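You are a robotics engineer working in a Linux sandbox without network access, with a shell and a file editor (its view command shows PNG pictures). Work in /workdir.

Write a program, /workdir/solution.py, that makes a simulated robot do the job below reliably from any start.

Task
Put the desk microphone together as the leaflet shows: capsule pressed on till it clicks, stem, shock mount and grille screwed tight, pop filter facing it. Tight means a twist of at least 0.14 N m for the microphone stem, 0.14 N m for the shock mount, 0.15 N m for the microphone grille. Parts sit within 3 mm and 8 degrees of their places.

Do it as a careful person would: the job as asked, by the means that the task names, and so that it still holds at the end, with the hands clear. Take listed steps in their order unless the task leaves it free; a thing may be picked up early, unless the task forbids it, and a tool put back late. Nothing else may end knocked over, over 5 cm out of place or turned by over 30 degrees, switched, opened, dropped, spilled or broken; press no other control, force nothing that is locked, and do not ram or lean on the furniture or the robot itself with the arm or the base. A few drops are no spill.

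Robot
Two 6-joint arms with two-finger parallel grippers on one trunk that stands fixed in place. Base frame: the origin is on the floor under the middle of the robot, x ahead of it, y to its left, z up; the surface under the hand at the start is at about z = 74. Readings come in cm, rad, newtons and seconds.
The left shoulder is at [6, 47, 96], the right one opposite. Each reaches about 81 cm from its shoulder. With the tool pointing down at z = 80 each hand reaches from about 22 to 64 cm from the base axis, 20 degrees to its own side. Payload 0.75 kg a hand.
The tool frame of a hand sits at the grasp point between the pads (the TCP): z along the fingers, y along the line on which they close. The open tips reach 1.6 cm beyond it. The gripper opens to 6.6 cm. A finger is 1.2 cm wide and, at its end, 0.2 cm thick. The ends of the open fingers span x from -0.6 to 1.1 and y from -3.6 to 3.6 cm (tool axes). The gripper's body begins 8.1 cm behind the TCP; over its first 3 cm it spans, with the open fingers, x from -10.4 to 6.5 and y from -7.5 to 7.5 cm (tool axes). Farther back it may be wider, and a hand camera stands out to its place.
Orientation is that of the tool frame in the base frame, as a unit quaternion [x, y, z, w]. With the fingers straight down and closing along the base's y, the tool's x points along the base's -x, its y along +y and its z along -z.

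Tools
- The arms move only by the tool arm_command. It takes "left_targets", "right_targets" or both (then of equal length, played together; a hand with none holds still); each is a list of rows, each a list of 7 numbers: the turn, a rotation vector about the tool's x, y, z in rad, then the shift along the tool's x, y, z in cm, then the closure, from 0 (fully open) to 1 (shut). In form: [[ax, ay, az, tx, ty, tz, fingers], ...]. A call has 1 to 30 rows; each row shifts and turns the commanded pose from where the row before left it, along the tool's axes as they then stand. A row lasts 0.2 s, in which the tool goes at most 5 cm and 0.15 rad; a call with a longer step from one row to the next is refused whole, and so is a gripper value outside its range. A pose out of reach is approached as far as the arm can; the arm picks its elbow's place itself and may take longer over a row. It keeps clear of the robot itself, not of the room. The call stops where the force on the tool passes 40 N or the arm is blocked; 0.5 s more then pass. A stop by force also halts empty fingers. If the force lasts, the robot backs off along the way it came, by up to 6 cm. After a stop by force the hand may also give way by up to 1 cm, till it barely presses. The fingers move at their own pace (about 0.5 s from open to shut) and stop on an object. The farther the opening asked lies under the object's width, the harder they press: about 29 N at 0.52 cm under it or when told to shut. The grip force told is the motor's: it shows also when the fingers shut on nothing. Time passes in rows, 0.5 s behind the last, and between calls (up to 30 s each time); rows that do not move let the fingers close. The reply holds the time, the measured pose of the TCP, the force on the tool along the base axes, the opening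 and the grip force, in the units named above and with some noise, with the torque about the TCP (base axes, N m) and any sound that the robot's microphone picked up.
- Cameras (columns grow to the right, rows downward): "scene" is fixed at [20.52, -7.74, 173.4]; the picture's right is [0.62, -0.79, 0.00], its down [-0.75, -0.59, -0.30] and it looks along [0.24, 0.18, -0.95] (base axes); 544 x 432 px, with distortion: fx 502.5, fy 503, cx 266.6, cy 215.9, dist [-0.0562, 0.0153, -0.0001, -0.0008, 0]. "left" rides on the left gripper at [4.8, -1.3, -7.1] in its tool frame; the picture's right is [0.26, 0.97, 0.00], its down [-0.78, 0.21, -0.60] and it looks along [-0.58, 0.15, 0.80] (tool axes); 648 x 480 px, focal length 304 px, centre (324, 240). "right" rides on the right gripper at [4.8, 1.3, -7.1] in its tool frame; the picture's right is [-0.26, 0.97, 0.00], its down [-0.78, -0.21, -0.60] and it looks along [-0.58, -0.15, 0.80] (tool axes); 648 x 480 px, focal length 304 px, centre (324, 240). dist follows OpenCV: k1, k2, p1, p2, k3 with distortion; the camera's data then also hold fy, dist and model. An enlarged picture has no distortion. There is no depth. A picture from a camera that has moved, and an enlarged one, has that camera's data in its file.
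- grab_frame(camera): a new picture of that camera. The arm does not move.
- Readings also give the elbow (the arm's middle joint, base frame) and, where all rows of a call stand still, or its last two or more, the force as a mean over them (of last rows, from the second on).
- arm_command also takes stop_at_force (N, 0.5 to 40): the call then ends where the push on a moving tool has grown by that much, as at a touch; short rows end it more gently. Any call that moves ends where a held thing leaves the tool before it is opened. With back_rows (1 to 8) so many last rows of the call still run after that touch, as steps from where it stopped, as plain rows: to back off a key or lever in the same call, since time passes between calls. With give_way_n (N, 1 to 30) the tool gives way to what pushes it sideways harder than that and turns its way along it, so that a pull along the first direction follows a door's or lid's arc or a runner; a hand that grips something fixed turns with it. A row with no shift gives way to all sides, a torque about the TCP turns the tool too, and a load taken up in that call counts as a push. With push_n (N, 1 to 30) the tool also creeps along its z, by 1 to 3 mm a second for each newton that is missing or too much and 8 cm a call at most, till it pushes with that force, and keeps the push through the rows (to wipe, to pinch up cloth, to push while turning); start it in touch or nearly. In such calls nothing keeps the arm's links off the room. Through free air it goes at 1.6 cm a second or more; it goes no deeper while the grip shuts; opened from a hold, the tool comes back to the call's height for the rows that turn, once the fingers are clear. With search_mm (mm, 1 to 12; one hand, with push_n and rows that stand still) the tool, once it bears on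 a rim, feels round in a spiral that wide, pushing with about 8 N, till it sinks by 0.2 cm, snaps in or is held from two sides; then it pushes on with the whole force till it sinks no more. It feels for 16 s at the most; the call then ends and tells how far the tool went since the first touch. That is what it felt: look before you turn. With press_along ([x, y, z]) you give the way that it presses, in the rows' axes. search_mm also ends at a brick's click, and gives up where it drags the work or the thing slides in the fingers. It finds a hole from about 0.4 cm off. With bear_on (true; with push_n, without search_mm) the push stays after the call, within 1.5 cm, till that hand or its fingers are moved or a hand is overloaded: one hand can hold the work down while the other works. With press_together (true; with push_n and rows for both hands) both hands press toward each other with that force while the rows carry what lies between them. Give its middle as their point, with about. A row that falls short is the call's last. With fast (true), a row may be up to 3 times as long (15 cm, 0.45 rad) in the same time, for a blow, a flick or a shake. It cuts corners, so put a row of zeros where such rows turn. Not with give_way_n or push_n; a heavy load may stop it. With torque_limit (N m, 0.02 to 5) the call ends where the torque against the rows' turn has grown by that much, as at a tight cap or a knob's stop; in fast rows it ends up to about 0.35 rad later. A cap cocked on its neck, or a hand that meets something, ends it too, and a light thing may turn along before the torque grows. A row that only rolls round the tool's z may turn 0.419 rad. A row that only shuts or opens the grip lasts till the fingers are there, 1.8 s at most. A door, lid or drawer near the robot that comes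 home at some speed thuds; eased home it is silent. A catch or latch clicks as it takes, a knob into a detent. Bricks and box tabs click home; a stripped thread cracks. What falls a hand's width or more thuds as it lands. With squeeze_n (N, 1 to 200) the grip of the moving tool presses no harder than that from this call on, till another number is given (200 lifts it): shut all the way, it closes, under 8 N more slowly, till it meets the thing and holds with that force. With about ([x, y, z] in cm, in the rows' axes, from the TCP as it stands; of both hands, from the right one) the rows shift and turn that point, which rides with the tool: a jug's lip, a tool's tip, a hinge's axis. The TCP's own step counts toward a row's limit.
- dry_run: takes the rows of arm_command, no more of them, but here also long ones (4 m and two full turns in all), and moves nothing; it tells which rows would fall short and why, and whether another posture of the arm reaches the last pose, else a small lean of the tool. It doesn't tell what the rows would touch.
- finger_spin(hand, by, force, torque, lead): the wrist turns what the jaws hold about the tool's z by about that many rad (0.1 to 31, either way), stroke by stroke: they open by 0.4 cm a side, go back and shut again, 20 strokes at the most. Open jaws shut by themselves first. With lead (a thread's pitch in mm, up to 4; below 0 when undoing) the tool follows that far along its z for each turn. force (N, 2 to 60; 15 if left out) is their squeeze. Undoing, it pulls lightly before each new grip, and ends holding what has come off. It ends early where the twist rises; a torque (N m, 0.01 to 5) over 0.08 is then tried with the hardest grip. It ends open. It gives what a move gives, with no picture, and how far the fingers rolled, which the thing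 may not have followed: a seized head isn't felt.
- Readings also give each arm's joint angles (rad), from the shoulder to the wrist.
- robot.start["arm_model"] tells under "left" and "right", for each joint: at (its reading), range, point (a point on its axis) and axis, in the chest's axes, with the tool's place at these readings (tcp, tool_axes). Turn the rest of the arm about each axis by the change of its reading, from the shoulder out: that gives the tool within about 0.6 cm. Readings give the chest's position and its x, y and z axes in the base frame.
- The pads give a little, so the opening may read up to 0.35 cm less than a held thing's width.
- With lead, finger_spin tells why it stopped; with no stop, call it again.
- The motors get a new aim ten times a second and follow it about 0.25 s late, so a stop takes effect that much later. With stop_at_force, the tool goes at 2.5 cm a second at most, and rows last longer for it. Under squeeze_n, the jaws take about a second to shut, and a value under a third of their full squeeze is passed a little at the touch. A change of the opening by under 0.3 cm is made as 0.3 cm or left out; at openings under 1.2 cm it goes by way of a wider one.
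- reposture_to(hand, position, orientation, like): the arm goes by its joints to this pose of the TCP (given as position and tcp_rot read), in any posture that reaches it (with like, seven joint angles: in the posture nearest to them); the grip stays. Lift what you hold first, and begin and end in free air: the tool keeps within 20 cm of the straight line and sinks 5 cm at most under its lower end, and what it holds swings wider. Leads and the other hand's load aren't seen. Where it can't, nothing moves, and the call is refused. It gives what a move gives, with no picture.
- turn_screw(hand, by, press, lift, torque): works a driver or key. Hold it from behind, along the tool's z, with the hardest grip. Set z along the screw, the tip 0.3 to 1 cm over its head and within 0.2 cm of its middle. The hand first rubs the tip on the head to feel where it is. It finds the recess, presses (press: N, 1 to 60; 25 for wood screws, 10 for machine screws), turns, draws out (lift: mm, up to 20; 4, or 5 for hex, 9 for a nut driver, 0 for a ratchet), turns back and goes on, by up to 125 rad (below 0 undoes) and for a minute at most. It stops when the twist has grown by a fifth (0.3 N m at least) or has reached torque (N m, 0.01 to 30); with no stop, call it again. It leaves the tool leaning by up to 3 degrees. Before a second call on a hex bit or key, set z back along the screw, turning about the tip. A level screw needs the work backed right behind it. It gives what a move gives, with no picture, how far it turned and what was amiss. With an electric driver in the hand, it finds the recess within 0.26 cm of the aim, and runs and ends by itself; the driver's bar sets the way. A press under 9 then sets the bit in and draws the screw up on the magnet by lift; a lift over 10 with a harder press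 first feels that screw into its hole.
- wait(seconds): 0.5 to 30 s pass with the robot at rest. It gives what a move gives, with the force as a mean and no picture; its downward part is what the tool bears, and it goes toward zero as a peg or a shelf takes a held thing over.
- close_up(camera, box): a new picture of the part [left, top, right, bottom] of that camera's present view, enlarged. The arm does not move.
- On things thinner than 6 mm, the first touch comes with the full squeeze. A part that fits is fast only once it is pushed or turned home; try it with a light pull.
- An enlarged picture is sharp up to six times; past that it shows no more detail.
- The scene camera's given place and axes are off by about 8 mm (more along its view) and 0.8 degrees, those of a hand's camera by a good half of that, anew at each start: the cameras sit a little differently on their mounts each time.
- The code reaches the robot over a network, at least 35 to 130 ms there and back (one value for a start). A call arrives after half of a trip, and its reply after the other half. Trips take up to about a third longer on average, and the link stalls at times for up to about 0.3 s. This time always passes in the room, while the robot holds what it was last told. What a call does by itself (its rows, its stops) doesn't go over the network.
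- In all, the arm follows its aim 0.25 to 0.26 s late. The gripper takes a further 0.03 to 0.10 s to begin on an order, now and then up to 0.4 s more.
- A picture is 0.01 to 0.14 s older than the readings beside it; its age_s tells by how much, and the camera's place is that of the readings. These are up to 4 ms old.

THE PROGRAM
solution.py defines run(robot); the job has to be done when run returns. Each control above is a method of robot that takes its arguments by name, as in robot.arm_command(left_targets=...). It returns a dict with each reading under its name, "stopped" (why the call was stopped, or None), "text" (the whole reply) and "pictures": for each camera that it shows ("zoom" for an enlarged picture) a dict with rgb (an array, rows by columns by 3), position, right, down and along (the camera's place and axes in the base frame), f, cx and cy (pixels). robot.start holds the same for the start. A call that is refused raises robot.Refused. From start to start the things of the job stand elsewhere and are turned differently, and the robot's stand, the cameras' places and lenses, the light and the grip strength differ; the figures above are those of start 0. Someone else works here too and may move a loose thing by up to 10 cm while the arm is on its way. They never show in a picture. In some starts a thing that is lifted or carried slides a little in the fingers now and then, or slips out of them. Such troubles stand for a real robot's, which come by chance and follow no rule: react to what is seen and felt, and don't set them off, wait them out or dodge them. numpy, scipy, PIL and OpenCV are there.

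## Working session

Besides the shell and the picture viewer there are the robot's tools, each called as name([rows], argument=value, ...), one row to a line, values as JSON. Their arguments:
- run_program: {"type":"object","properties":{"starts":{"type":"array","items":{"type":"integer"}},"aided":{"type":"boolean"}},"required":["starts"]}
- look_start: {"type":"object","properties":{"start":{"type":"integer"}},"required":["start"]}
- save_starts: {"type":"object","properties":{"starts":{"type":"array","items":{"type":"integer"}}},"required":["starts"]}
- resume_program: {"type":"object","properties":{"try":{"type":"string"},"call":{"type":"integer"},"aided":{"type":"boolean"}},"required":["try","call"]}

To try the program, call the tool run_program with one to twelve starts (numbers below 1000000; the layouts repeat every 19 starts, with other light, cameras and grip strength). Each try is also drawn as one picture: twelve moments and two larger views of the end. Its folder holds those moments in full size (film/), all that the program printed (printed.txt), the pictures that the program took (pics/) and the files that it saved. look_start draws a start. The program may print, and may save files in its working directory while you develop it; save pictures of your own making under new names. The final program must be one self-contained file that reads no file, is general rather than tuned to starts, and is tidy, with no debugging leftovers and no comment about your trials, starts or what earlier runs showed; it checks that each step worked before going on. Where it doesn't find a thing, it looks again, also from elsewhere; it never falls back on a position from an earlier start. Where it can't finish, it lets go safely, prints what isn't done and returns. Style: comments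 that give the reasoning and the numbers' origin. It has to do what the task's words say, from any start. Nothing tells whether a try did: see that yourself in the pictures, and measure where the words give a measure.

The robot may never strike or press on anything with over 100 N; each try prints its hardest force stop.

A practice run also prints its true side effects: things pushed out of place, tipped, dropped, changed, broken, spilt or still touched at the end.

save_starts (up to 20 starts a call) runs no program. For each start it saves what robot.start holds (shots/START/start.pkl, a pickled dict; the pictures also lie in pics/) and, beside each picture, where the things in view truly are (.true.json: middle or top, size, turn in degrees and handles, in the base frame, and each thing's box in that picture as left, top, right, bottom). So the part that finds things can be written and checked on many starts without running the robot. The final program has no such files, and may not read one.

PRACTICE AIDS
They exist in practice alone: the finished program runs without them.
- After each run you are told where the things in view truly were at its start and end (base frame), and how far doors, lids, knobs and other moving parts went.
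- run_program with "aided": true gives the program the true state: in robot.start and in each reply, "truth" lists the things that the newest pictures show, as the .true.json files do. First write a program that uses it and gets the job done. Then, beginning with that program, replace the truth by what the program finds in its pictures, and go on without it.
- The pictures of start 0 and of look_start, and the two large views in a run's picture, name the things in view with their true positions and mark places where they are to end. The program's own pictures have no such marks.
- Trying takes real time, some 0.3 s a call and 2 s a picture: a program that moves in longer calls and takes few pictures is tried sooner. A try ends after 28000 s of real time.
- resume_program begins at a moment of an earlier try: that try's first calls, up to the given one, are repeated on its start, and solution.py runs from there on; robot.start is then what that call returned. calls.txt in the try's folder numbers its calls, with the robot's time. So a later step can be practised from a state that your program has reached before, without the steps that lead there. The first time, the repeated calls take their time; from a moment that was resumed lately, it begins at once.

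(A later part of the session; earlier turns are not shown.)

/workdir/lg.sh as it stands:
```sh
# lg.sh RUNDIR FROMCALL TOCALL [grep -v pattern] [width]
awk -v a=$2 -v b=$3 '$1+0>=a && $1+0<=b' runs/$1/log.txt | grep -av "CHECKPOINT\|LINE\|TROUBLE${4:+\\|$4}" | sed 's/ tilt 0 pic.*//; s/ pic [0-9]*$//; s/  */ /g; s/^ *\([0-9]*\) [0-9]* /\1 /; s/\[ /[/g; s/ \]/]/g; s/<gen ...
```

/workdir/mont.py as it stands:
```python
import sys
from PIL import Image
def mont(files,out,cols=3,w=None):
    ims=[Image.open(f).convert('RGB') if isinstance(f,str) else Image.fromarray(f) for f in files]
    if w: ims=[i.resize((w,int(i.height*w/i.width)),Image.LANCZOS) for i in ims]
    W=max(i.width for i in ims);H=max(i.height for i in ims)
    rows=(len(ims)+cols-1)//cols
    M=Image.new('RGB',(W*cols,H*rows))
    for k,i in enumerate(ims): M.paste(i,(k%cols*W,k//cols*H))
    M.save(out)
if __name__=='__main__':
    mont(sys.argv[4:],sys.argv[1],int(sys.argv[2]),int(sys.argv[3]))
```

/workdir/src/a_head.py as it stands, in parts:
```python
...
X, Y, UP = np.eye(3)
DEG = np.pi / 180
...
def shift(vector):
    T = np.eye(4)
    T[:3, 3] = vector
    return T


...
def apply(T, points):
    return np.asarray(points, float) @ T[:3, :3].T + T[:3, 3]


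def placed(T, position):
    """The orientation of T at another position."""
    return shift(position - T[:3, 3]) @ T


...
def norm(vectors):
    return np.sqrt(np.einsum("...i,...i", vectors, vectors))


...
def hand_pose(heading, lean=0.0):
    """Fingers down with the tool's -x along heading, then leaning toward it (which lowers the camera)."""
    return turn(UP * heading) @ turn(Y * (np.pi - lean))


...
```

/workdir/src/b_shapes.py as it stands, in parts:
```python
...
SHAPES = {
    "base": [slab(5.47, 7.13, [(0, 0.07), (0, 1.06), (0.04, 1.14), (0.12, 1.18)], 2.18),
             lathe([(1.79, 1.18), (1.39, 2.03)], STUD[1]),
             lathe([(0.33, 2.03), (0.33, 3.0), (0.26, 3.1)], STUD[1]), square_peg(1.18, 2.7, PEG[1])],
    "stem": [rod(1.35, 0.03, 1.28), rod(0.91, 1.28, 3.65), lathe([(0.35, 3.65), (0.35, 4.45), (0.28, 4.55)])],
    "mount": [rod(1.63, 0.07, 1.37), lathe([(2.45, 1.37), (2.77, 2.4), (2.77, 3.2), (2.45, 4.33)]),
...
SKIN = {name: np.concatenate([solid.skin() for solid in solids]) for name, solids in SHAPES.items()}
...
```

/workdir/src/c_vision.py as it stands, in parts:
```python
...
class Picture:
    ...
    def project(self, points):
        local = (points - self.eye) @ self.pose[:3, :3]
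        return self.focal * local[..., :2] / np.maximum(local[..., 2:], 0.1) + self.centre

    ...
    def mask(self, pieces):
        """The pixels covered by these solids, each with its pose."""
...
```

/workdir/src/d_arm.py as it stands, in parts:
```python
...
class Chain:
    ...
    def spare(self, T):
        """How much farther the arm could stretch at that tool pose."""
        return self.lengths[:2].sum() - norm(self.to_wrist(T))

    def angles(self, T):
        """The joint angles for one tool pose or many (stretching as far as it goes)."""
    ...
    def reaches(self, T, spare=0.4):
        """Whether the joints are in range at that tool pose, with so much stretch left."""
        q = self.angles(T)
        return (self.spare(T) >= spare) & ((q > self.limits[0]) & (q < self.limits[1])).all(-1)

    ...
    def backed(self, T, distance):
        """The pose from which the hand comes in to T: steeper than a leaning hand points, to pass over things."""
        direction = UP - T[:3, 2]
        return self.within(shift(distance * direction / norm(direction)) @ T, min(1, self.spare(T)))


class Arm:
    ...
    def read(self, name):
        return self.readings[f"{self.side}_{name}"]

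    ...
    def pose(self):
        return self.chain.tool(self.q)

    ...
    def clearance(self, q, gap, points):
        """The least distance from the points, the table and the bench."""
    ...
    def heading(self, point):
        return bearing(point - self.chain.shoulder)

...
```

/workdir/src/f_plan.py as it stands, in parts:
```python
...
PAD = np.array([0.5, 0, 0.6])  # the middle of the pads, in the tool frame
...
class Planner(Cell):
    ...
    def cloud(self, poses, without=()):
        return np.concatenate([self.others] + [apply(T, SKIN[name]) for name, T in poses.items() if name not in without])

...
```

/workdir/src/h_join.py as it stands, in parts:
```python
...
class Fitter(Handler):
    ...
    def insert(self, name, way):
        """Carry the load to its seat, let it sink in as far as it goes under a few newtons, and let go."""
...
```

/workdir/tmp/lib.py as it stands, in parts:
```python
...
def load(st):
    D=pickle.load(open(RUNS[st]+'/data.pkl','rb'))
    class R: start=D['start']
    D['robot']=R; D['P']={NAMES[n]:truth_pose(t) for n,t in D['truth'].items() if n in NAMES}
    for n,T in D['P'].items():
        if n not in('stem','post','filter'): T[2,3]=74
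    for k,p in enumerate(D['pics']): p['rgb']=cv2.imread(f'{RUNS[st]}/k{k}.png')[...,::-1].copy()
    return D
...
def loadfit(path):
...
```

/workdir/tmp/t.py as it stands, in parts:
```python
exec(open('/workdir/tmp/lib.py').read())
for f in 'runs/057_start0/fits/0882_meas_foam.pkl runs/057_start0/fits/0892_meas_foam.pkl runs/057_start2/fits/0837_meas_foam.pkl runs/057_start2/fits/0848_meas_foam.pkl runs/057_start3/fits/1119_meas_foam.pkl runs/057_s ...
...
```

```bash
cd /workdir; sh lg.sh 064_start13 1568 1575; sh lg.sh 064_start13 854 864;  sh lg.sh 064_start13 1357 1366; sh lg.sh 064_start13 1762 1770; cat tmp/lib.py; ls runs/064_start13/pics | head -3; grep -a "^ *\(863\|1573\|1666\|1364\) " runs/064_start13/log.txt | grep -ao "pic [0-9]*" | uniq
```

```text
1568 meas filter q0.82 d [0.1 0.2 -0.1] [-0.03 0.14 0.2] err [0.63 -0.63 0.04] tilt 1
1568 measL filter q0.82 d [0.2 0.2 -0.1] [-0.03 0.14 0.21] err [0.63 -0.63 0.05] tilt 1
1568 INSERT filter r lean30 c1.0 at[44. -9.3 85.4] q[1. 0.6 1.1 -0.5 1.4 1.5]
1570 outlook 0.0
1573 meas filter q0.65 d [-0.1 -0. -0.2] [0.07 -0.02 -0.48] err [0.57 -0.35 0.19] tilt 1
1573 measL filter q0.67 d [-0.1 -0.2 -0.2] [0.1 -0.03 -0.52] err [0.58 -0.37 0.15] tilt 1
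1573 sight built q0.70 d [0.4 -0.4 0.6] [0.14 0.09 -0.02] err [0.75 -0.4 -0.02]
1573 insp post q0.00 d [0. 0. 0.] [0. 0. 0.] err [0.69 -0.37 0.08]
1573 inspL post q0.00 d [0. 0. 0.] [0. 0. 0.] err [0.69 -0.37 0.08]
1573 !! trouble: the post is not on its seat
1573 PUT r lean30 c5.8 at[41. 13. 74.] q[1.1 1.1 0.5 -0.1 1. 0.1]
1575 meas filter q0.67 d [0.3 -0.2 -0.2] [0. 0.01 -0.01] err [0.79 -0.37 0.2] tilt 1
1575 measL filter q0.67 d [0.4 -0.3 -0.2] [0.01 0.02 -0.01] err [0.79 -0.38 0.2] tilt 1
854 meas body q0.69 d [-0.2 0.1 -0.] [-0.06 0. -0.04] err [0.84 -0.09 -0.04]
854 measL body q0.82 d [-1.4 0.4 -0.] [-0.07 -0.04 -0.06] err [0.84 -0.05 -0.07]
854 INSERT body l lean50 c2.0 at[41. -15.2 81.6] q[-1. 0.9 0.9 -0.4 0.5 0.6]
856 outlook 0.0
863 meas body q0.88 d [0.5 0.1 -0.] [-0.01 0.06 0.02] err [0.8 -0.4 -0.25] tilt 1
863 measL body q0.89 d [0.3 0.1 0.] [-0.01 0.07 0.02] err [0.79 -0.38 -0.25] tilt 1
863 sight built q0.00 d [0. 0. 0.] [0. 0. 0.] err [0.64 -0.37 0.]
863 insp mount q0.00 d [0. 0. 0.] [0. 0. 0.] err [0.69 -0.34 0.01]
863 inspL mount q0.00 d [0. 0. 0.] [0. 0. 0.] err [0.69 -0.34 0.01]
863 !! trouble: the mount is not on its seat
863 PUT l lean50 c4.1 at[47. 19. 74.] q[-0.9 0.9 1.2 0.8 1.5 -2.2]
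1357 meas foam q0.46 d [-0.1 0.3 0.] [0.04 0.02 -0.51] err [0.37 -0.43 1.38] tilt 1
1357 measL foam q0.94 d [0.3 -1.1 -0.] [0.12 0.02 -1.77] err [0.38 -0.44 0.12] tilt 1
1357 INSERT foam r lean0 c0.4 at[41. -15.2 89.5] q[0.7 0.5 1.4 -0. 1.3 0.4]
1359 outlook -2.5
1364 meas foam q0.27 d [0. -0. 0.] [-0.13 0.02 -0.4] err [-3.66 15.57 20.72]
1364 measL foam q0.26 d [0.5 -1.6 0.] [-0.05 0.04 -0.42] err [-3.65 15.56 20.71]
1364 !! trouble: the foam is not in the fingers
1762 meas filter q0.75 d [0.3 0.1 -0.2] [-0.02 0.43 -0.05] err [0.95 -0.33 0.13] tilt 1
1762 measL filter q0.77 d [0.5 0.1 -0.2] [-0.02 0.46 -0.07] err [0.95 -0.32 0.11] tilt 1
1762 INSERT filter r lean40 c1.6 at[44. -9.3 85.6] q[1. 0.6 1.2 -0.7 1.4 1.7]
1763 outlook 0.0
1765 meas filter q0.64 d [-0. -0.3 -0.1] [0.42 -0.15 -0.59] err [0.43 -0.21 0.23] tilt 7
1765 measL filter q0.72 d [-2.4 -5. -0.1] [0.99 -0.47 -0.67] err [0.59 -0.32 0.13] tilt 7
1765 sight built q0.67 d [0.1 -0.1 -0.4] [-0.04 -0.06 -0.06] err [0.65 -0.42 -0.06]
1765 insp post q0.00 d [0. 0. 0.] [0. 0. 0.] err [0.68 -0.42 -0.01]
1765 inspL post q0.00 d [0. 0. 0.] [0. 0. 0.] err [0.68 -0.42 -0.01]
1765 !! trouble: the post is not on its seat
1766 let go right filter [44.15 -9.48 88.82] F [0.5, -1.3, -0.1]
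1768 HEARD thud, thud
import pickle,glob,sys,time,os
sys.path.insert(0,'/workdir')
from mont import mont
for f in os.environ.get('SRC','a_head b_shapes c_vision d_arm e_cell f_plan').split(): exec(compile(open(f'/workdir/src/{f}.py').read(),f,'exec'))
np.set_printoptions(suppress=True,linewidth=220,precision=2)
NAMES={'microphone base':'base','microphone stem':'stem','shock mount':'mount','microphone body':'body','microphone capsule':'capsule','microphone grille':'grille','foam windshield':'foam','pop filter post':'post','pop filter':'filter','peg board':'board'}
def truth_pose(t):
    T = turn(UP * t['yaw'] * DEG) @ turn(Y * t['tilt'] * DEG); return placed(T, t['centre'] - T[:3, 2] * t['size'][2] / 2)
RUNS={int(d.split('start')[1]):d for d in sorted(glob.glob('/workdir/runs/04[56]_*'))}
def load(st):
    D=pickle.load(open(RUNS[st]+'/data.pkl','rb'))
    class R: start=D['start']
    D['robot']=R; D['P']={NAMES[n]:truth_pose(t) for n,t in D['truth'].items() if n in NAMES}
    for n,T in D['P'].items():
        if n not in('stem','post','filter'): T[2,3]=74
    for k,p in enumerate(D['pics']): p['rgb']=cv2.imread(f'{RUNS[st]}/k{k}.png')[...,::-1].copy()
    return D
def handpic(arm,p):
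    T=arm.chain.tool(p['q']+arm.errors[:6])
    arm.readings={arm.side+'_position':arm.chain.tool(p['q'])[:3,3],arm.side+'_tcp_rot':Rotation.from_matrix(arm.chain.tool(p['q'])[:3,:3]).as_quat(),arm.side+'_finger_gap':6.6,arm.side+'_joint angles':np.insert(p['q']*arm.chain.signs,2,0)}
    return Picture(p,T@arm.on_mount(arm.errors),[(s,T@shift(Y*k*p['gap']/2)) for k,s in FINGERS])
def draw(pic,solids,T,size=260,im=None,col=(255,0,0),zoom=None):
    o=(255*(pic.smooth/255)**.7).astype('u1') if im is None else im
    uv=pic.outline(solids,T,3/pic.scale(T[:3,3]))[1]
    if not len(uv): return np.zeros((size,size,3),'u1')
    c=(uv.min(0)+uv.max(0))/2; k=zoom or min(4,.85*size/np.ptp(uv,axis=0).max())
    o=cv2.warpAffine(o,np.c_[np.eye(2)*k,size/2-k*c],(size,size),flags=cv2.INTER_CUBIC)
    for u in (uv-c)*k+size/2: cv2.circle(o,tuple((u*16).astype(int).tolist()),12,col,-1,cv2.LINE_AA,4)
    return o
import json
def loadfit(path):
    d=pickle.load(open(path,'rb')); run=os.path.dirname(os.path.dirname(path))
    files=sorted(glob.glob(run+'/pics/*.png'),key=lambda f:int(os.path.basename(f).split('_')[0]))
    if 'raw' in d: f=min((f for f in files if 'zoom' not in f and 'scene' not in f),key=lambda f:norm(np.array(json.load(open(f[:-3]+'json'))['position'])-d['raw']))
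    else: f=files[d['n']]
    rgb=cv2.imread(f)[...,::-1].copy()
    bl=[((([x for _,x in FINGERS]+GRIPPER)[i] if m=='finger' else SHAPES[m][min(i,len(SHAPES[m])-1)]),T) for (m,i),T in d['blockers']]
    d['rgb']=rgb; d['file']=f; d['pic']=Picture(dict(rgb=rgb,f=d['f'],cx=d['c'][0],cy=d['c'][1]),d['pose'],bl)
    return d
000_left.json
000_left.png
000_right.json
pic 137
pic 191
pic 229
pic 254
```

```bash
cd /workdir; export OMP_NUM_THREADS=1 OPENBLAS_NUM_THREADS=1; cat > tmp/show.py <<'E'
import sys; sys.path.insert(0,'/workdir/tmp')
from lib import *
out=[]
for k,p in enumerate(sys.argv[1:]):
    d=loadfit(glob.glob('/workdir/runs/'+p.replace(':','/fits/')+'*.pkl')[0]); pic=d['pic']; im=(255*(d['rgb']/255)**.7).astype('u1').copy()
    n=d['name']
    if n in SHAPES:
        for u in pic.project(apply(d['fit'],SKIN[n])): cv2.circle(im,tuple(u.astype(int).tolist()),1,(255,0,0),-1)
    m=pic.mask(pic.blockers); cs,_=cv2.findContours(m,cv2.RETR_LIST,cv2.CHAIN_APPROX_NONE); cv2.drawContours(im,cs,-1,(0,255,0),1)
    cv2.putText(im,p,(3,14),0,.5,(255,255,0),1,cv2.LINE_AA)
    cv2.imwrite(f'/workdir/tmp/s{k}.png',im[...,::-1]); out.append(f'/workdir/tmp/s{k}.png')
os.system(f'python3 /workdir/mont.py /workdir/tmp/o.png {min(3,len(out))} 480 '+' '.join(out))
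E
python3 tmp/show.py 064_start13:0863_insp_mount 064_start13:1573_insp_post 064_start13:1666_insp_post 064_start13:1765_insp_post 064_start13:1357_measL 064_start13:1364_measL
```

```text
(no output)
```

View /workdir/tmp/o.png

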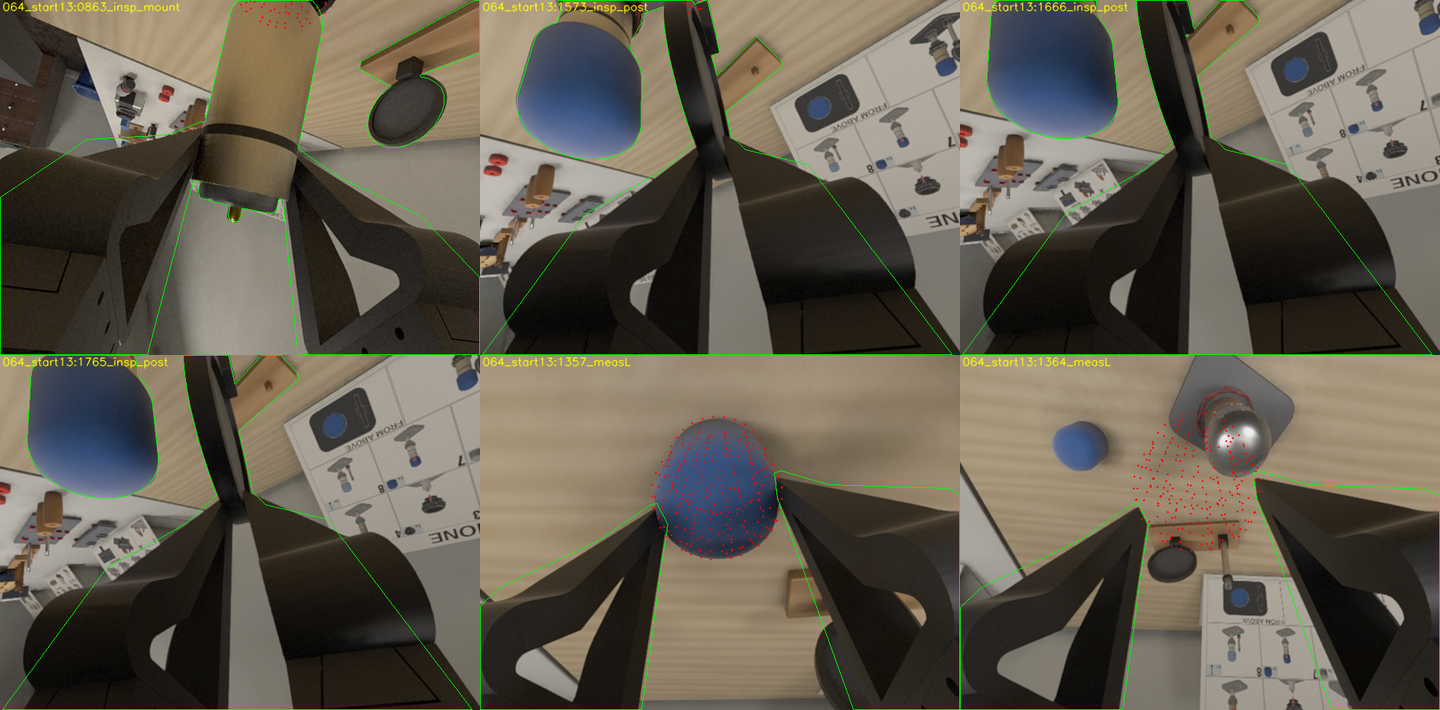

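```bash
cd /workdir; sh lg.sh 064_start15 70 3000 "stroke\|lowered\|close \|tap \|sight\|outlook\|measL\|inspL\|find \|let go\| gap\|meas \|poses" 150 | grep -av "insp .* q0.[5-9]" | head -100
```

```text
82 site [43. -10. 74.]
82 GRIP grille r lean-0 c0.0 at[40.1 -9.5 74.] q[0.8 0.8 1.3 0. 1. 0.1]
103 PUT r lean0 c0.0 at[29. -5. 74.] q[1.1 0.7 1.5 -0. 0.9 0.]
119 GRIP stem l lean50 c11.0 at[38.5 -0.9 75.6] q[-1.1 0.7 1.8 2.3 0.4 -2.6]
141 PUT l lean-50 c6.6 at[29. 7. 74.] q[-0.8 1.1 0.9 -0.6 1.7 -0.7]
156 GRIP base r lean30 c1.1 at[53.6 -2.7 74.] q[0.9 1. 0.9 -0.4 0.8 0.9]
184 GRIP stem r lean10 c0.2 at[29. 7. 74.2] q[1.2 1. 1. -0. 1. 0.1]
203 INSERT stem r lean10 c0.3 at[43.3 -10. 76.2] q[0.8 0.7 1.4 0. 0.8 -0.2]
358 GRIP mount l lean40 c1.9 at[43.2 15.1 74.] q[-0.9 0.9 1.2 0.6 1.4 -2.2]
382 INSERT mount l lean40 c1.0 at[43.3 -10. 79.9] q[-1. 0.9 1. 0.2 0.5 -0.3]
541 GRIP body l lean40 c1.6 at[56.7 13. 73.9] q[-0.7 0.8 1.3 0.8 0.6 -1.4]
564 INSERT body l lean40 c1.0 at[43.3 -10. 81.5] q[-1. 0.8 1. 0.1 0.6 -0.2]
568 insp mount q0.00 d [0. 0. 0.] [0. 0. 0.] err [-0.34 -0.28 -0.]
568 !! trouble: the mount is not on its seat
568 PUT l lean40 c3.2 at[29. 7. 74.] q[-0.8 0.8 1.3 -0.6 1.4 2.3]
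616 GRIP body r lean9 c0.3 at[29.2 6.8 73.9] q[1.2 0.9 1. 0. 1.1 -0.2]
636 INSERT body r lean10 c0.1 at[43.3 -10. 81.5] q[0.8 0.6 1.3 -0. 1.1 0.1]
670 GRIP capsule r lean30 c2.8 at[40.2 7.5 74.] q[1. 1. 1.1 0. 0.5 -0.1]
689 INSERT capsule r lean30 c2.2 at[43.3 -10. 90.] q[0.7 0.3 1.7 0.2 0.6 -0.3]
739 HEARD snap
745 GRIP grille r lean-0 c0.1 at[28.9 -5. 73.9] q[1.1 0.7 1.5 0. 0.9 0.]
764 INSERT grille r lean0 c0.4 at[43.3 -10. 89.4] q[0.8 0.7 1. -0. 1.5 0.1]
951 GRIP foam r lean10 c0.1 at[44.4 -23.6 73.9] q[0.5 0.5 1.8 0. 0.6 -0.]
968 STOP stopped in row 1 (right hand): the held thing left the tool; the commanded pose is now the measured one
973 INSERT foam r lean10 c0.5 at[43.3 -10. 89.6] q[0.8 0.5 1.3 0. 1.2 -0.2]
1023 GRIP post r lean30 c1.0 at[59.3 -18.8 75.2] q[0.5 0.7 1.4 0. 0.6 -0.]
1045 INSERT post r lean30 c4.6 at[49.9 -9. 75.4] q[0.5 1. 0.7 0.5 1.5 -1.7]
1071 GRIP filter r lean30 c1.1 at[59.2 -27.3 75.2] q[0.2 0.8 1.1 0.6 1.2 -1.6]
1090 INSERT filter r lean30 c1.1 at[49.9 -8.9 85.5] q[0.6 0.7 1. 0.5 1.3 -1.3]
1094 insp post q0.00 d [0. 0. 0.] [0. 0. 0.] err [-0.22 -0.39 0.1]
1094 !! trouble: the post is not on its seat
1094 PUT r lean30 c2.6 at[38. 10. 74.] q[1. 1. 0.9 0.4 0.9 -0.8]
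1144 insp post q0.00 d [0. 0. 0.] [0. 0. 0.] err [-0.28 -0.27 0.15]
1144 !! trouble: the post is not on its seat
1173 GRIP filter r lean30 c1.3 at[37.9 9.9 74.1] q[1. 0.9 0.9 0.4 0.9 -0.7]
1194 INSERT filter r lean30 c1.1 at[49.9 -9. 85.6] q[0.6 0.7 1. 0.5 1.3 -1.3]
1198 insp post q0.00 d [0. 0. 0.] [0. 0. 0.] err [-0.26 -0.33 -0.07]
1198 !! trouble: the post is not on its seat
1198 PUT r lean30 c3.5 at[38. 10. 74.] q[1. 1. 0.9 0.4 0.9 -0.8]
1250 insp post q0.00 d [0. 0. 0.] [0. 0. 0.] err [-0.25 -0.26 0.15]
1250 !! trouble: the post is not on its seat
1283 GRIP filter r lean30 c1.3 at[38. 9.9 74.1] q[1. 0.9 0.9 0.4 0.9 -0.7]
1306 INSERT filter r lean30 c1.1 at[49.9 -9. 85.6] q[0.6 0.7 1. 0.5 1.3 -1.3]
1310 insp post q0.00 d [0. 0. 0.] [0. 0. 0.] err [-0.25 -0.34 -0.04]
1310 !! trouble: the post is not on its seat
1310 PUT r lean30 c4.1 at[38. 10. 74.] q[1. 1. 0.9 0.4 0.9 -0.8]
1360 insp post q0.00 d [0. 0. 0.] [0. 0. 0.] err [-0.27 -0.28 0.16]
1360 !! trouble: the post is not on its seat
1392 GRIP filter r lean30 c1.3 at[38. 9.9 73.9] q[1. 1. 0.9 0.4 0.9 -0.8]
1413 INSERT filter r lean30 c1.1 at[49.9 -9. 85.6] q[0.6 0.7 1. 0.5 1.3 -1.3]
1417 insp post q0.00 d [0. 0. 0.] [0. 0. 0.] err [-0.2 -0.46 0.1]
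1417 !! trouble: the post is not on its seat
1417 PUT r lean30 c2.6 at[38. 10. 74.] q[1. 1. 0.9 0.4 0.9 -0.8]
1468 insp post q0.00 d [0. 0. 0.] [0. 0. 0.] err [-0.25 -0.31 0.13]
1468 !! trouble: the post is not on its seat
1479 insp foam q1.00 d [0.1 -0.6 -0.] [0.04 0.11 -2.02] err [-0.4 -0.28 -0.03]
1502 GRIP filter r lean30 c1.3 at[38.1 9.9 74.] q[1. 0.9 0.9 0.4 0.9 -0.7]
1522 INSERT filter r lean30 c1.1 at[49.9 -9. 85.6] q[0.6 0.7 1. 0.5 1.3 -1.3]
1526 insp post q0.00 d [0. 0. 0.] [0. 0. 0.] err [-0.23 -0.31 -0.07]
1526 !! trouble: the post is not on its seat
1526 PUT r lean30 c3.9 at[38. 10. 74.] q[1. 1. 0.9 0.4 0.9 -0.8]
1579 insp post q0.00 d [0. 0. 0.] [0. 0. 0.] err [-0.28 -0.24 0.16]
1579 !! trouble: the post is not on its seat
1590 insp foam q1.00 d [0.2 -0.4 -0.] [0.09 0.09 -2.01] err [-0.39 -0.3 -0.05]
1610 GRIP filter r lean30 c1.3 at[38. 9.9 74.] q[1. 1. 0.9 0.4 0.9 -0.8]
1632 INSERT filter r lean30 c1.1 at[49.9 -9. 85.6] q[0.6 0.7 1. 0.5 1.3 -1.3]
1636 insp post q0.00 d [0. 0. 0.] [0. 0. 0.] err [-0.26 -0.27 -0.12]
1636 !! trouble: the post is not on its seat
1636 PUT r lean30 c3.1 at[38. 10. 74.] q[1. 1. 0.9 0.4 0.9 -0.8]
1688 insp post q0.00 d [0. 0. 0.] [0. 0. 0.] err [-0.26 -0.3 0.14]
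1688 !! trouble: the post is not on its seat
1699 insp foam q1.00 d [0.2 -0.8 0.] [-0.3 -0.09 -1.99] err [-0.34 -0.29 -0.04]
1720 GRIP filter r lean30 c1.3 at[38. 10. 74.1] q[1. 0.9 0.9 0.4 0.9 -0.7]
1740 INSERT filter r lean30 c1.1 at[49.9 -9. 85.6] q[0.6 0.7 1. 0.5 1.3 -1.3]
1744 insp post q0.00 d [0. 0. 0.] [0. 0. 0.] err [-0.21 -0.3 -0.1]
1744 !! trouble: the post is not on its seat
1744 PUT r lean30 c3.6 at[38. 10. 74.] q[1. 1. 0.9 0.4 0.9 -0.8]
1795 insp post q0.00 d [0. 0. 0.] [0. 0. 0.] err [-0.28 -0.25 0.13]
1795 !! trouble: the post is not on its seat
1827 GRIP filter r lean30 c1.3 at[38. 9.9 74.] q[1. 0.9 0.9 0.4 0.9 -0.7]
1850 INSERT filter r lean30 c1.1 at[49.9 -9. 85.6] q[0.6 0.7 1. 0.5 1.3 -1.3]
1854 insp post q0.00 d [0. 0. 0.] [0. 0. 0.] err [-0.24 -0.37 -0.]
1854 !! trouble: the post is not on its seat
1854 PUT r lean30 c3.5 at[38. 10. 74.] q[1. 1. 0.9 0.4 0.9 -0.8]
1905 insp post q0.00 d [0. 0. 0.] [0. 0. 0.] err [-0.25 -0.31 0.17]
1905 !! trouble: the post is not on its seat
1931 GRIP filter r lean30 c1.3 at[38. 9.9 74.] q[1. 0.9 0.9 0.4 0.9 -0.8]
1952 INSERT filter r lean30 c1.0 at[49.9 -9.1 85.6] q[0.6 0.7 1. 0.5 1.3 -1.3]
1956 insp post q0.00 d [0. 0. 0.] [0. 0. 0.] err [-0.26 -0.34 -0.12]
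1956 !! trouble: the post is not on its seat
1956 PUT r lean30 c3.0 at[38. 10. 74.] q[1. 1. 0.9 0.4 0.9 -0.8]
2007 insp post q0.00 d [0. 0. 0.] [0. 0. 0.] err [-0.28 -0.34 0.12]
2007 !! trouble: the post is not on its seat
2032 GRIP filter r lean30 c1.3 at[38. 9.9 74.1] q[1. 0.9 0.9 0.4 0.9 -0.7]
2054 INSERT filter r lean30 c1.1 at[49.9 -9. 85.6] q[0.6 0.7 1. 0.5 1.3 -1.3]
2058 insp post q0.00 d [0. 0. 0.] [0. 0. 0.] err [-0.22 -0.29 -0.07]
2058 !! trouble: the post is not on its seat
2100 insp post q0.00 d [0. 0. 0.] [0. 0. 0.] err [-0.56 -0.35 0.09] tilt 2
2100 !! trouble: the post is not on its seat
2108 insp filter q0.25 d [0.1 0.1 0.] [0.01 -0.01 0.] err [2. 0.19 -0.58] tilt 28
```

```bash
cd /workdir; sh lg.sh 064_start14 70 3000 "stroke\|lowered\|close \|tap \|sight\|outlook\|measL\|inspL\|find \|let go\| gap\|meas " 400 | grep -av "insp .* q0.[5-9]" | awk '/poses/{n++; if(n>2) next} {print}' | head -60
```

```text
78 poses base[59. 5.]:[0.22 0.08 0.] grille[59. 24.]:[0.21 0.08 0.09] stem[51. -4.]L:[0.01 -0.02 0.03] body[34. 20.]:[0.21 0.19 0.07] capsule[61. -5.]:[0.19 -0. -0.01] foam[31. 4.]:[0.15 0.11 0.02] mount[42. 1.]:[0.18 0.18 0.03] board[53. -19.]:[-0.07 0.16 0.07] post[52. -14.]:[-0.03 0.13 0.12] filter[53. -23.]:[-0.1 0.06 0.06] others 3467
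78 site [35. -8. 74.]
78 GRIP mount l lean10 c0.2 at[42.5 1. 74.] q[-0.9 0.9 1. -0. 1. 0.1]
103 PUT l lean10 c0.1 at[47. 19. 74.] q[-0.6 0.7 1.6 -0.1 0.7 0.2]
119 GRIP stem r lean-0 c6.8 at[50.9 -4.3 75.6] q[0.7 1.1 0.8 0.1 1. 1.1]
140 PUT r lean0 c3.0 at[37.4 -25.2 75.6] q[0.6 0.5 1.9 0. 0.7 -0.7]
158 GRIP stem r lean50 c7.0 at[37.3 -25.2 75.6] q[0.8 1. 1.1 -0.4 1.8 2.8]
178 PUT r lean-50 c6.2 at[41. -23. 74.] q[0.9 1. 1.1 -0.5 1.7 -0.6]
195 !! trouble: no hand can get at the capsule
228 stance capsule 180 [0.06 -0.09 0.09] ([61.2, -4.8, 74.9], -174.0, 0)
229 poses base[59. 5.]:[0.22 0.08 0.] grille[59. 24.]:[0.21 0.08 0.09] body[34. 20.]:[0.21 0.19 0.07] foam[31. 4.]:[0.15 0.11 0.02] board[53. -19.]:[-0.07 0.16 0.07] post[52. -14.]:[-0.03 0.13 0.12] filter[53. -23.]:[-0.1 0.06 0.06] mount[47. 19.]:[-0.04 0.16 0.04] stem[41. -23.]:[0. -0.05 0.23] capsule[61. -5.]L:[0.06 -0.09 0.09] others 3467
229 site [35. -8. 74.]
229 !! trouble: no hand can get at the capsule
262 stance capsule 0 [0.17 -0.01 0.02] ([61.2, -4.8, 74.9], -174.0, 0)
263 site [35. -8. 74.]
263 !! trouble: no hand can get at the capsule
296 stance capsule 90 [0.08 -0.14 0.19] ([61.2, -4.8, 74.9], -174.0, 0)
297 site [35. -8. 74.]
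297 !! trouble: no hand can get at the capsule
330 stance capsule 90 [-0.02 -0.06 0.21] ([61.2, -4.8, 74.9], -174.0, 0)
331 site [35. -8. 74.]
331 !! trouble: no hand can get at the capsule
364 stance capsule 90 [0.11 -0.11 0.22] ([61.2, -4.8, 74.9], -174.0, 0)
365 site [35. -8. 74.]
365 GRIP base l lean30 c1.0 at[58.7 5.3 74.] q[-0.6 1. 0.9 -0.3 0.7 0.5]
375 !! trouble: the base is not where it was expected
405 site [33. -12. 74.13]
405 GRIP base l lean30 c1.3 at[54.1 9. 74.1] q[-0.6 0.9 1.2 -0.6 0.8 1.2]
425 STOP stopped in row 29 (left hand): the held thing left the tool; the commanded pose is now the measured one
435 !! trouble: the microphone is not where it was
465 site [33. -14. 74.05]
465 GRIP base r lean0 c0.0 at[40.5 -4.3 74.1] q[0.9 0.9 1.2 0. 1.1 -0.1]
489 GRIP stem r lean-0 c0.0 at[40.9 -23.3 74.2] q[0.6 0.6 1.8 -0. 0.8 -0.2]
509 INSERT stem r lean0 c0.3 at[33.2 -13.4 76.2] q[0.9 0.5 1.7 0. 0.9 -0.2]
658 GRIP mount l lean30 c1.4 at[47.1 18.9 74.] q[-0.8 0.9 1.1 0.5 1.4 -2.2]
680 INSERT mount l lean30 c0.9 at[33.2 -13.3 79.9] q[-1.2 0.9 0.9 0.1 0.8 -0.2]
829 GRIP body l lean30 c1.5 at[34.4 19.7 74.1] q[-1. 0.5 1.9 0.6 1. -2.2]
851 INSERT body l lean30 c1.2 at[33.2 -13.3 81.6] q[-1.2 0.9 0.9 0.1 0.9 -0.1]
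858 insp mount q0.45 d [0. -0. 0.] [0. 0.01 0.] err [0.32 -0.01 0.05]
889 !! trouble: no hand can get at the capsule
924 stance capsule 90 [0.2 0.13 0.22] ([61.2, -4.8, 74.9], -174.0, 0)
925 !! trouble: no hand can get at the capsule
986 !! trouble: the capsule is nowhere to be seen
1021 stance capsule 0 [0.18 -0. 0.01] ([61.2, -4.8, 74.9], -174.0, 0)
1022 !! trouble: no hand can get at the capsule
1057 stance capsule 180 [-0.1 -0.27 0.14] ([61.2, -4.8, 74.9], -174.0, 0)
1058 !! trouble: no hand can get at the capsule
1093 stance capsule 0 [0.18 -0.01 -0.02] ([61.2, -4.8, 74.9], -174.0, 0)
1094 !! trouble: no hand can get at the capsule
1129 stance capsule 90 [0.02 -0.08 0.29] ([61.2, -4.8, 74.9], -174.0, 0)
1130 !! trouble: no hand can get at the capsule
1165 stance capsule 90 [0.08 -0.1 0.2] ([61.2, -4.8, 74.9], -174.0, 0)
1166 !! trouble: no hand can get at the capsule
1201 stance capsule 0 [0.19 -0. -0.01] ([61.2, -4.8, 74.9], -174.0, 0)
1202 !! trouble: no hand can get at the capsule
1211 END ['base', 'stem', 'mount', 'body'] cpu 271 real 1403 mem 482
```

```bash
cd /workdir; export OMP_NUM_THREADS=1 OPENBLAS_NUM_THREADS=1; cat tmp/plan.py; cat > tmp/st.py <<'E'
import sys,pickle,glob,os,time
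for f in sorted(glob.glob('/workdir/src/[a-i]_*.py')): exec(compile(open(f).read(),f,'exec'))
np.set_printoptions(suppress=True,linewidth=220,precision=2)
class U(pickle.Unpickler):
    def persistent_load(s, n): return globals()[n]
def state(run): return U(open(sorted(glob.glob(f'/workdir/runs/{run}/state_*.pkl'),key=lambda f:int(f.split('_')[-1][:-4]))[0],'rb')).load()
def desc(w):
    T = w.pose @ w.grasp.tool; return f"{w.arm.side[0]} lean{np.degrees(np.arcsin(-T[2,0])):.0f} c{w.cost:.1f} at{w.pose[:3,3].round(1)} q{w.arm.chain.angles(T).round(1)}"
E
cat > tmp/t1.py <<'E'
exec(open('/workdir/tmp/st.py').read())
j=state('064_start14'); print(j.right.chain.limits, j.right.chain.lengths, j.right.chain.shoulder)
P=j.poses['capsule']; print(P)
o=j.others; n=o[norm(o[:,:2]-P[:2,3])<15]; print(len(n), n.min(0), n.max(0))
arm=j.right
pts=j.cloud({k:v for k,v in j.poses.items() if k in('board','post','filter')},['capsule'])
for aside in (-30,-15,0,15,30):
  for lean in (10,20,30,40,50,60):
    T=placed(hand_pose(arm.heading(P[:3,3])+aside*DEG,lean*DEG),P[:3,3]+UP*1.5)@shift(-PAD)
    q=arm.chain.angles(T)
    print(aside,lean,arm.chain.spare(T).round(1),q.round(2),arm.chain.reaches(T),[round(arm.clearance(arm.chain.angles(arm.chain.backed(T,b)),3.6,pts),1) for b in (0,3,7)])
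E
python3 tmp/t1.py
```

```text
exec(open('tmp/lib.py').read())
def desc(w):
    if w is None: return 'NONE'
    T=w.pose@w.grasp.tool; return f"{w.arm.side[0]}{np.degrees(np.arcsin(-T[2,0])):.0f}/{w.cost:.1f}"
for st in sorted(RUNS)[int(sys.argv[1])::2]:
    c=pickle.load(open(f'tmp/cell{st}.pkl','rb')); c.__class__=Planner; c.fast=['base']; c.built=['base']; c.spot=None; c.refuted=[]; c.setbacks={n:np.zeros((2,len(GRASPS[n]))) for n in GRASPS}; t0=time.time()
    R=c.poses.pop('rack'); c.poses|={n:R@T for n,T in RACKED.items()}
    D=load(st); c.poses.setdefault('mount',D['P']['mount'])
    for n in ROUND: T=c.poses[n]; c.poses[n]=resting(n,middle(n,T),bearing(T[:2,2]) if n=='stem' else 0,100*DEG*(n=='stem'))
    o=f"{st} B{c.poses['base'][:2,3].round()}"
    try:
        c.choose_site(); o+=f" W{apply(c.site,STUD)[:2]} {time.time()-t0:.0f}s"
        for k in range(9):
            todo=c.in_the_way(c.site); todo+=[n for n in ROUND if c.carriage(n)[0]>10]
            if not todo: break
            x,n=min((cheapest(c.holds(n))[0],n) for n in todo)
            if x==np.inf:
                o+=f' NOPICK {n}'; n=min((m for m in ROUND if m!=n),key=lambda m:norm(c.poses[m][:3,3]-c.poses[n][:3,3]))
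            a,b=c.staging(n); c.poses[n]=b.pose; o+=f" {n[:4]}:{desc(a)}>{desc(b)}"+('L' if b.pose[2,2]<.5 else '')
        o+=' |'
        while norm((c.site-c.poses['base'])[:2,3])>1:
            a,step=c.leg("base"); o+=f" base:{desc(a)}:{norm(step):.0f}"; c.poses['base']=shift(step)@c.poses['base']
        for n in ORDER:
            x,a,b=c.carriage(n); o+=(f" {n[:4]}:{desc(a)}>{desc(b)}" if x>4.5 else '') if a else f' NO {n}'; c.poses[n]=seat(n,c.poses); c.built.append(n)
            if n=='grille': o+=f' hold{c.steadying(c.poses)[0]:.1f}'
    except Trouble as e: o+=' TROUBLE '+str(e)
    print(o,f'{time.time()-t0:.0f}s',flush=True)
[[-2.85 -1.77  0.23 -2.85  0.25 -2.85]
 [ 2.85  1.17  2.91  2.85  2.    2.85]] [30.59 30.   19.97] [  5.99 -47.01  95.99]
[[ 1.   -0.02  0.   61.38]
 [ 0.02  1.   -0.   -4.8 ]
 [-0.    0.    1.   73.99]
 [ 0.    0.    0.    1.  ]]
355 [ 72.  -15.   74.5] [76.   5.  95.5]
-30 10 -6.4 [ 0.67  1.38  0.2  -0.09  1.42  0.55] False [np.float64(0.1), np.float64(0.6), np.float64(1.7)]
-30 20 -3.5 [ 0.7   1.39  0.2  -0.2   1.26  0.61] False [np.float64(0.7), np.float64(1.3), np.float64(2.3)]
-30 30 -0.8 [ 0.73  1.41  0.2  -0.32  1.11  0.69] False [np.float64(0.8), np.float64(1.4), np.float64(2.5)]
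-30 40 1.6 [ 0.76  1.23  0.65 -0.58  0.76  0.96] False [np.float64(0.7), np.float64(0.2), np.float64(0.5)]
-30 50 3.4 [ 0.79  1.16  0.87 -0.99  0.6   1.36] True [np.float64(0.3), np.float64(0.2), np.float64(0.4)]
-30 60 4.6 [ 0.81  1.16  0.98 -1.47  0.58  1.83] True [np.float64(-0.3), np.float64(0.2), np.float64(0.4)]
-15 10 -6.1 [ 0.66  1.38  0.2  -0.05  1.4   0.28] False [np.float64(0.1), np.float64(0.1), np.float64(1.3)]
-15 20 -2.7 [ 0.68  1.39  0.2  -0.1   1.22  0.31] False [np.float64(0.9), np.float64(1.0), np.float64(1.3)]
-15 30 0.4 [ 0.69  1.31  0.42 -0.19  0.92  0.38] False [np.float64(1.0), np.float64(1.7), np.float64(1.7)]
-15 40 3.1 [ 0.71  1.13  0.84 -0.41  0.53  0.6 ] True [np.float64(1.0), np.float64(1.1), np.float64(1.7)]
-15 50 5.3 [ 0.72  1.08  1.04 -0.98  0.31  1.17] True [np.float64(0.3), np.float64(-0.2), np.float64(-0.4)]
-15 60 6.8 [ 0.74  1.08  1.15 -1.93  0.32  2.13] True [np.float64(-0.3), np.float64(-0.8), np.float64(-1.7)]
0 10 -6.0 [ 0.65  1.38  0.2  -0.    1.39  0.  ] False [np.float64(-1.4), np.float64(-1.0), np.float64(1.2)]
0 20 -2.5 [ 0.65  1.39  0.2   0.    1.21 -0.  ] False [np.float64(-0.2), np.float64(0.4), np.float64(1.5)]
0 30 0.8 [ 0.65  1.26  0.51 -0.    0.85  0.  ] False [np.float64(0.9), np.float64(0.3), np.float64(0.9)]
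0 40 3.6 [ 0.65  1.11  0.89 -0.    0.44  0.  ] True [np.float64(-0.9), np.float64(-0.6), np.float64(-1.1)]
0 50 6.0 [ 0.65  1.06  1.09 -0.    0.12  0.  ] False [np.float64(-2.9), np.float64(-2.2), np.float64(-1.7)]
0 60 7.6 [ 0.65  1.06  1.21 -3.14  0.17  3.14] False [np.float64(-2.9), np.float64(-3.2), np.float64(-1.6)]
15 10 -6.1 [ 0.64  1.38  0.2   0.05  1.4  -0.28] False [np.float64(-1.4), np.float64(-1.1), np.float64(1.2)]
15 20 -2.7 [ 0.62  1.39  0.2   0.1   1.22 -0.31] False [np.float64(-0.2), np.float64(0.3), np.float64(1.3)]
15 30 0.4 [ 0.61  1.31  0.42  0.19  0.92 -0.38] False [np.float64(1.0), np.float64(0.4), np.float64(0.9)]
15 40 3.1 [ 0.59  1.13  0.84  0.41  0.53 -0.6 ] True [np.float64(-1.2), np.float64(-0.5), np.float64(-1.4)]
15 50 5.3 [ 0.58  1.08  1.04  0.98  0.31 -1.17] True [np.float64(-3.5), np.float64(-2.6), np.float64(-2.0)]
15 60 6.8 [ 0.57  1.08  1.15  1.93  0.32 -2.13] True [np.float64(-3.5), np.float64(-3.9), np.float64(-1.8)]
30 10 -6.4 [ 0.63  1.38  0.2   0.09  1.42 -0.55] False [np.float64(-1.7), np.float64(-1.5), np.float64(1.2)]
30 20 -3.5 [ 0.6   1.39  0.2   0.2   1.26 -0.61] False [np.float64(-0.5), np.float64(-0.2), np.float64(0.2)]
30 30 -0.8 [ 0.57  1.41  0.2   0.32  1.11 -0.69] False [np.float64(0.8), np.float64(1.0), np.float64(1.3)]
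30 40 1.6 [ 0.54  1.23  0.65  0.58  0.76 -0.96] False [np.float64(0.7), np.float64(1.0), np.float64(1.0)]
30 50 3.4 [ 0.51  1.16  0.87  0.99  0.6  -1.36] True [np.float64(-0.4), np.float64(-0.0), np.float64(-0.3)]
30 60 4.6 [ 0.49  1.16  0.98  1.47  0.58 -1.83] True [np.float64(-2.6), np.float64(-1.2), np.float64(-1.7)]
```

```bash
cd /workdir; sh lg.sh 064_start15 2058 3000 "lowered\|close \|tap \|outlook\|measL\|find \| gap\|meas \|poses" 150 | head -70
```

```text
2058 sight built q0.76 d [-0.1 -0. 0.] [-0.18 -0.01 -0.12] err [-0.34 -0.25 -0.12]
2058 insp post q0.00 d [0. 0. 0.] [0. 0. 0.] err [-0.22 -0.29 -0.07]
2058 inspL post q0.00 d [0. 0. 0.] [0. 0. 0.] err [-0.22 -0.29 -0.07]
2058 !! trouble: the post is not on its seat
2066 let go right filter [49.86 -8.54 87.14] F [3.3, 1.0, 8.3]
2098 sight built q0.64 d [-0. -0.2 0.5] [-0.01 0.05 0.13] err [-0.36 -0.2 0.13]
2098 insp foam q0.99 d [0.2 -0.1 -0.] [0.04 -0.01 -2.01] err [-0.33 -0.18 0.03] tilt 1
2098 inspL foam q1.00 d [1.6 -3.9 -0.] [0.14 0.03 -1.98] err [-0.41 -0.21 0.06] tilt 1
2100 sight built q0.83 d [0.1 -0.3 0.] [0. -0.06 0.11] err [-0.37 -0.26 0.11]
2100 insp post q0.00 d [0. 0. 0.] [0. 0. 0.] err [-0.56 -0.35 0.09] tilt 2
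2100 inspL post q0.00 d [0. 0. 0.] [0. 0. 0.] err [-0.56 -0.35 0.09] tilt 2
2100 !! trouble: the post is not on its seat
2104 sight built q0.76 d [-0.6 -0.2 -0.7] [0.18 0.02 0.02] err [-0.2 -0.22 0.02]
2104 insp post q0.75 d [-0.8 1.5 0.] [-0.03 -0. 0.] err [-0.26 -0.28 -0.03] tilt 2
2104 inspL post q0.76 d [-0.7 2.1 0.] [-0.06 -0.03 -0.04] err [-0.23 -0.31 -0.07] tilt 2
2108 sight built q0.00 d [0. 0. 0.] [0. 0. 0.] err [-0.2 -0.22 0.]
2108 insp filter q0.25 d [0.1 0.1 0.] [0.01 -0.01 0.] err [2. 0.19 -0.58] tilt 28
2108 inspL filter q0.73 d [3.4 -27.9 0.1] [0.01 -0.19 1.1] err [-0.34 -0.27 -0.07] tilt 28
2108 !! trouble: the filter sits askew
2109 GRIP foam r lean10 c1.4 at[43.4 -9.5 89.6] q[0.8 0.6 1.2 -0.1 1.2 0.4]
2124 STOP stopped in row 1 (right hand): the held thing left the tool; the commanded pose is now the measured one
2129 INSERT foam r lean10 c0.6 at[43.3 -10. 89.6] q[0.8 0.5 1.2 -0.1 1.2 0.4]
2134 sight built q0.81 d [0.1 -0.4 0.2] [-0.07 -0.02 -0.01] err [-0.28 -0.24 -0.01]
2134 insp grille q0.82 d [0. -0.3 0.] [-0.03 -0.02 -0.01] err [-0.45 -0.25 -0.03]
2134 inspL grille q0.78 d [4.1 -3.8 0.] [0.01 0.03 0.41] err [-0.54 -0.36 0.37]
2136 sight built q0.75 d [0.1 -0.4 -0.3] [0.04 -0.04 -0.03] err [-0.25 -0.28 -0.03]
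2136 insp grille q0.75 d [-0.1 -0.2 -0.] [-0.03 -0.01 -0.] err [-0.41 -0.25 -0.05]
2136 inspL grille q0.83 d [-5.8 3.5 -0.1] [-0.28 -0.39 0.3] err [-0.52 -0.42 0.24]
2155 let go right foam [43.36 -9.75 92.22] F [3.0, 3.7, 0.4]
2161 sight built q0.87 d [0.1 0. 0.5] [0.14 0.05 0.07] err [-0.11 -0.23 0.07]
2161 insp foam q0.45 d [-0. -0.2 -0.] [-0.12 0.06 2.09] err [-0.04 -0.26 -0.52] tilt 18
2161 inspL foam q0.79 d [6.9 -14.2 0.] [0.05 0.4 2.7] err [-0.56 -0.25 -0.02] tilt 18
2161 !! trouble: the foam sits askew
2161 let go right None None F [-0.6, -1.0, -0.3]
2169 GRIP foam r lean16 c0.2 at[43.6 -9.3 94.3] q[0.8 0.4 1.3 -0.1 1.2 0.4]
2185 STOP stopped in row 1 (right hand): the held thing left the tool; the commanded pose is now the measured one
2189 INSERT foam r lean0 c0.7 at[43.3 -10. 89.7] q[0.8 0.7 1. -0. 1.5 0.6]
2194 sight built q0.72 d [0.3 -0. 0.2] [-0.25 -0.02 0.03] err [-0.36 -0.26 0.03]
2194 insp grille q0.74 d [-0.1 -0.1 -0.] [-0.11 0.02 -0.] err [-0.42 -0.27 0.02]
2194 inspL grille q0.92 d [-0. -6.7 -0.] [0.33 0.11 -0.32] err [-0.23 -0.19 -0.31]
2198 sight built q0.76 d [0.2 -0.5 0.4] [0.07 0.01 0.07] err [-0.3 -0.25 0.07]
2198 insp grille q0.79 d [-0. -0.1 -0.] [-0.02 -0.01 0.] err [-0.37 -0.29 0.06]
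2198 inspL grille q0.83 d [-6.4 1.9 -0.] [-0.15 -0.4 0.23] err [-0.42 -0.44 0.28]
2216 let go right foam [43.36 -9.7 93.25] F [2.9, 4.1, 0.3]
2222 sight built q0.68 d [-0. 0. -0.8] [0.17 0.03 -0.06] err [-0.13 -0.22 -0.06]
2222 insp foam q0.19 d [-0. -0. 0.] [-0.02 0.01 -0.56] err [0.73 -0.04 -3.1] tilt 23
2222 inspL foam q0.96 d [0.7 -14.4 0.] [-0.59 -0.29 2.49] err [-0.54 -0.37 -0.14] tilt 23
2222 !! trouble: the foam sits askew
2222 let go right None None F [-2.7, -3.9, -1.5]
2231 GRIP foam r lean14 c0.3 at[43. -9.9 93.9] q[0.9 0.5 1.2 -0.2 1.3 0.7]
2246 STOP stopped in row 1 (right hand): the held thing left the tool; the commanded pose is now the measured one
2250 INSERT foam r lean0 c0.7 at[43.3 -10. 89.5] q[0.8 0.7 1. -0. 1.5 0.6]
2257 sight built q0.76 d [-0.2 -0.5 0.] [-0.11 -0.09 0.11] err [-0.25 -0.31 0.11]
2257 insp grille q0.71 d [0.1 -0.2 -0.] [-0.04 -0.07 -0.02] err [-0.35 -0.3 0.08]
2257 inspL grille q0.93 d [-0.7 -9. -0.] [0.43 0.04 -0.39] err [-0.22 -0.15 -0.32]
2259 sight built q0.78 d [-0.1 -0.4 -0.1] [0.03 -0.03 0.01] err [-0.23 -0.33 0.01]
2259 insp grille q0.70 d [0.3 -0.2 0.] [0. -0.01 -0.02] err [-0.26 -0.27 -0.03]
2259 inspL grille q0.92 d [-2.8 -5.7 -0.] [0.25 -0.1 -0.17] err [-0.23 -0.24 -0.19]
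2270 let go right foam [43.45 -9.69 95.12] F [-3.0, -2.4, -1.8]
2277 sight built q0.40 d [0. -0. 0.1] [-0.02 0.18 0.05] err [-0.25 -0.15 0.05]
2277 insp foam q0.26 d [-0.1 0. 0.] [-0.01 0.04 1.31] err [1.5 0.44 -0.52] tilt 33
2277 inspL foam q0.60 d [12.8 -21. 0.] [-0.93 0.09 2.63] err [-0.42 -0.12 0.54] tilt 33
2277 !! trouble: the foam sits askew
2277 let go right None None F [-1.1, -0.1, 0.4]
2286 GRIP foam r lean24 c0.6 at[42.5 -9.5 94.2] q[0.9 0.3 1.5 -0.2 0.9 0.2]
2307 INSERT foam r lean0 c0.7 at[43.3 -10. 89.6] q[0.8 0.7 1. -0. 1.5 0.6]
2314 sight built q0.80 d [-0.1 -0.3 -0.] [-0.03 -0.19 0.03] err [-0.29 -0.34 0.03]
2314 insp grille q0.67 d [0.2 -0.1 -0.] [-0.07 -0.03 -0.02] err [-0.37 -0.31 0.01]
2314 inspL grille q0.97 d [0.3 -6.7 -0.] [0.31 0.13 -0.41] err [-0.24 -0.16 -0.4]
2316 sight built q0.80 d [0.3 -0.5 0.2] [0.19 -0.07 -0.] err [-0.11 -0.42 -0.]
```

```bash
cd /workdir; for d in runs/05[478]_* runs/064_*; do echo $d $(grep -a -A3 "let go right foam \[.* 9[0-9]\.\|let go right foam \[.* 8[0-9]\.\|let go left foam \[.* [89][0-9]\." $d/log.txt | grep -a "insp foam" | sed 's/.*insp foam//; s/err.*tilt/t/; s/pic.*//; s/  */ /g' | head -2); done
```

```text
runs/054_start1
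runs/054_start6
runs/057_start0 q0.91 d [-0.2 -0.1 -0. ] [-0.01 -0.02 -2.01] t 0
runs/057_start1
runs/057_start2 q0.92 d [0.5 0.1 0. ] [ 0.14 -0.13 -1.9 ] t 0
runs/057_start3 q0.31 d [ 0.3 0.3 -0. ] [ 0.07 -0.1 1.27] t 37 q0.33 d [-0.1 0.1 -0. ] [0.14 0.05 0.01] t 23
runs/058_start10 q0.94 d [ 0.1 -0.4 -0. ] [ 0.03 -0.03 -2.02] t 0
runs/058_start4 q0.96 d [-0.1 -0.6 -0. ] [ 0.1 0.07 -2. ] t 1
runs/058_start5
runs/058_start7 q0.93 d [ 0. -0.3 0. ] [ 0.15 -0.04 -2.07] t 0
runs/058_start8
runs/058_start9
runs/064_start11 q0.85 d [ 0.6 -0. 0. ] [ 0.14 -0.15 -1.9 ] t 0
runs/064_start12 q0.93 d [ 0.1 -0.3 0. ] [ 0.04 -0.05 -1.94] t 0
runs/064_start13 q0.24 d [ 0.1 -0. -0. ] [-0.01 -0.01 -0.24] t 0 q0.92 d [ 0.4 -0.2 -0. ] [ 0.09 -0.1 -1.97] t 0
runs/064_start14
runs/064_start15 q0.94 d [ 0.3 -0.5 -0. ] [-0.03 0. -1.98] t 0 q0.45 d [-0. -0.2 -0. ] [-0.12 0.06 2.09] t 18
runs/064_start16 q0.94 d [ 0.2 -0.4 0. ] [-0.22 -0.11 -2.04] t 0
```

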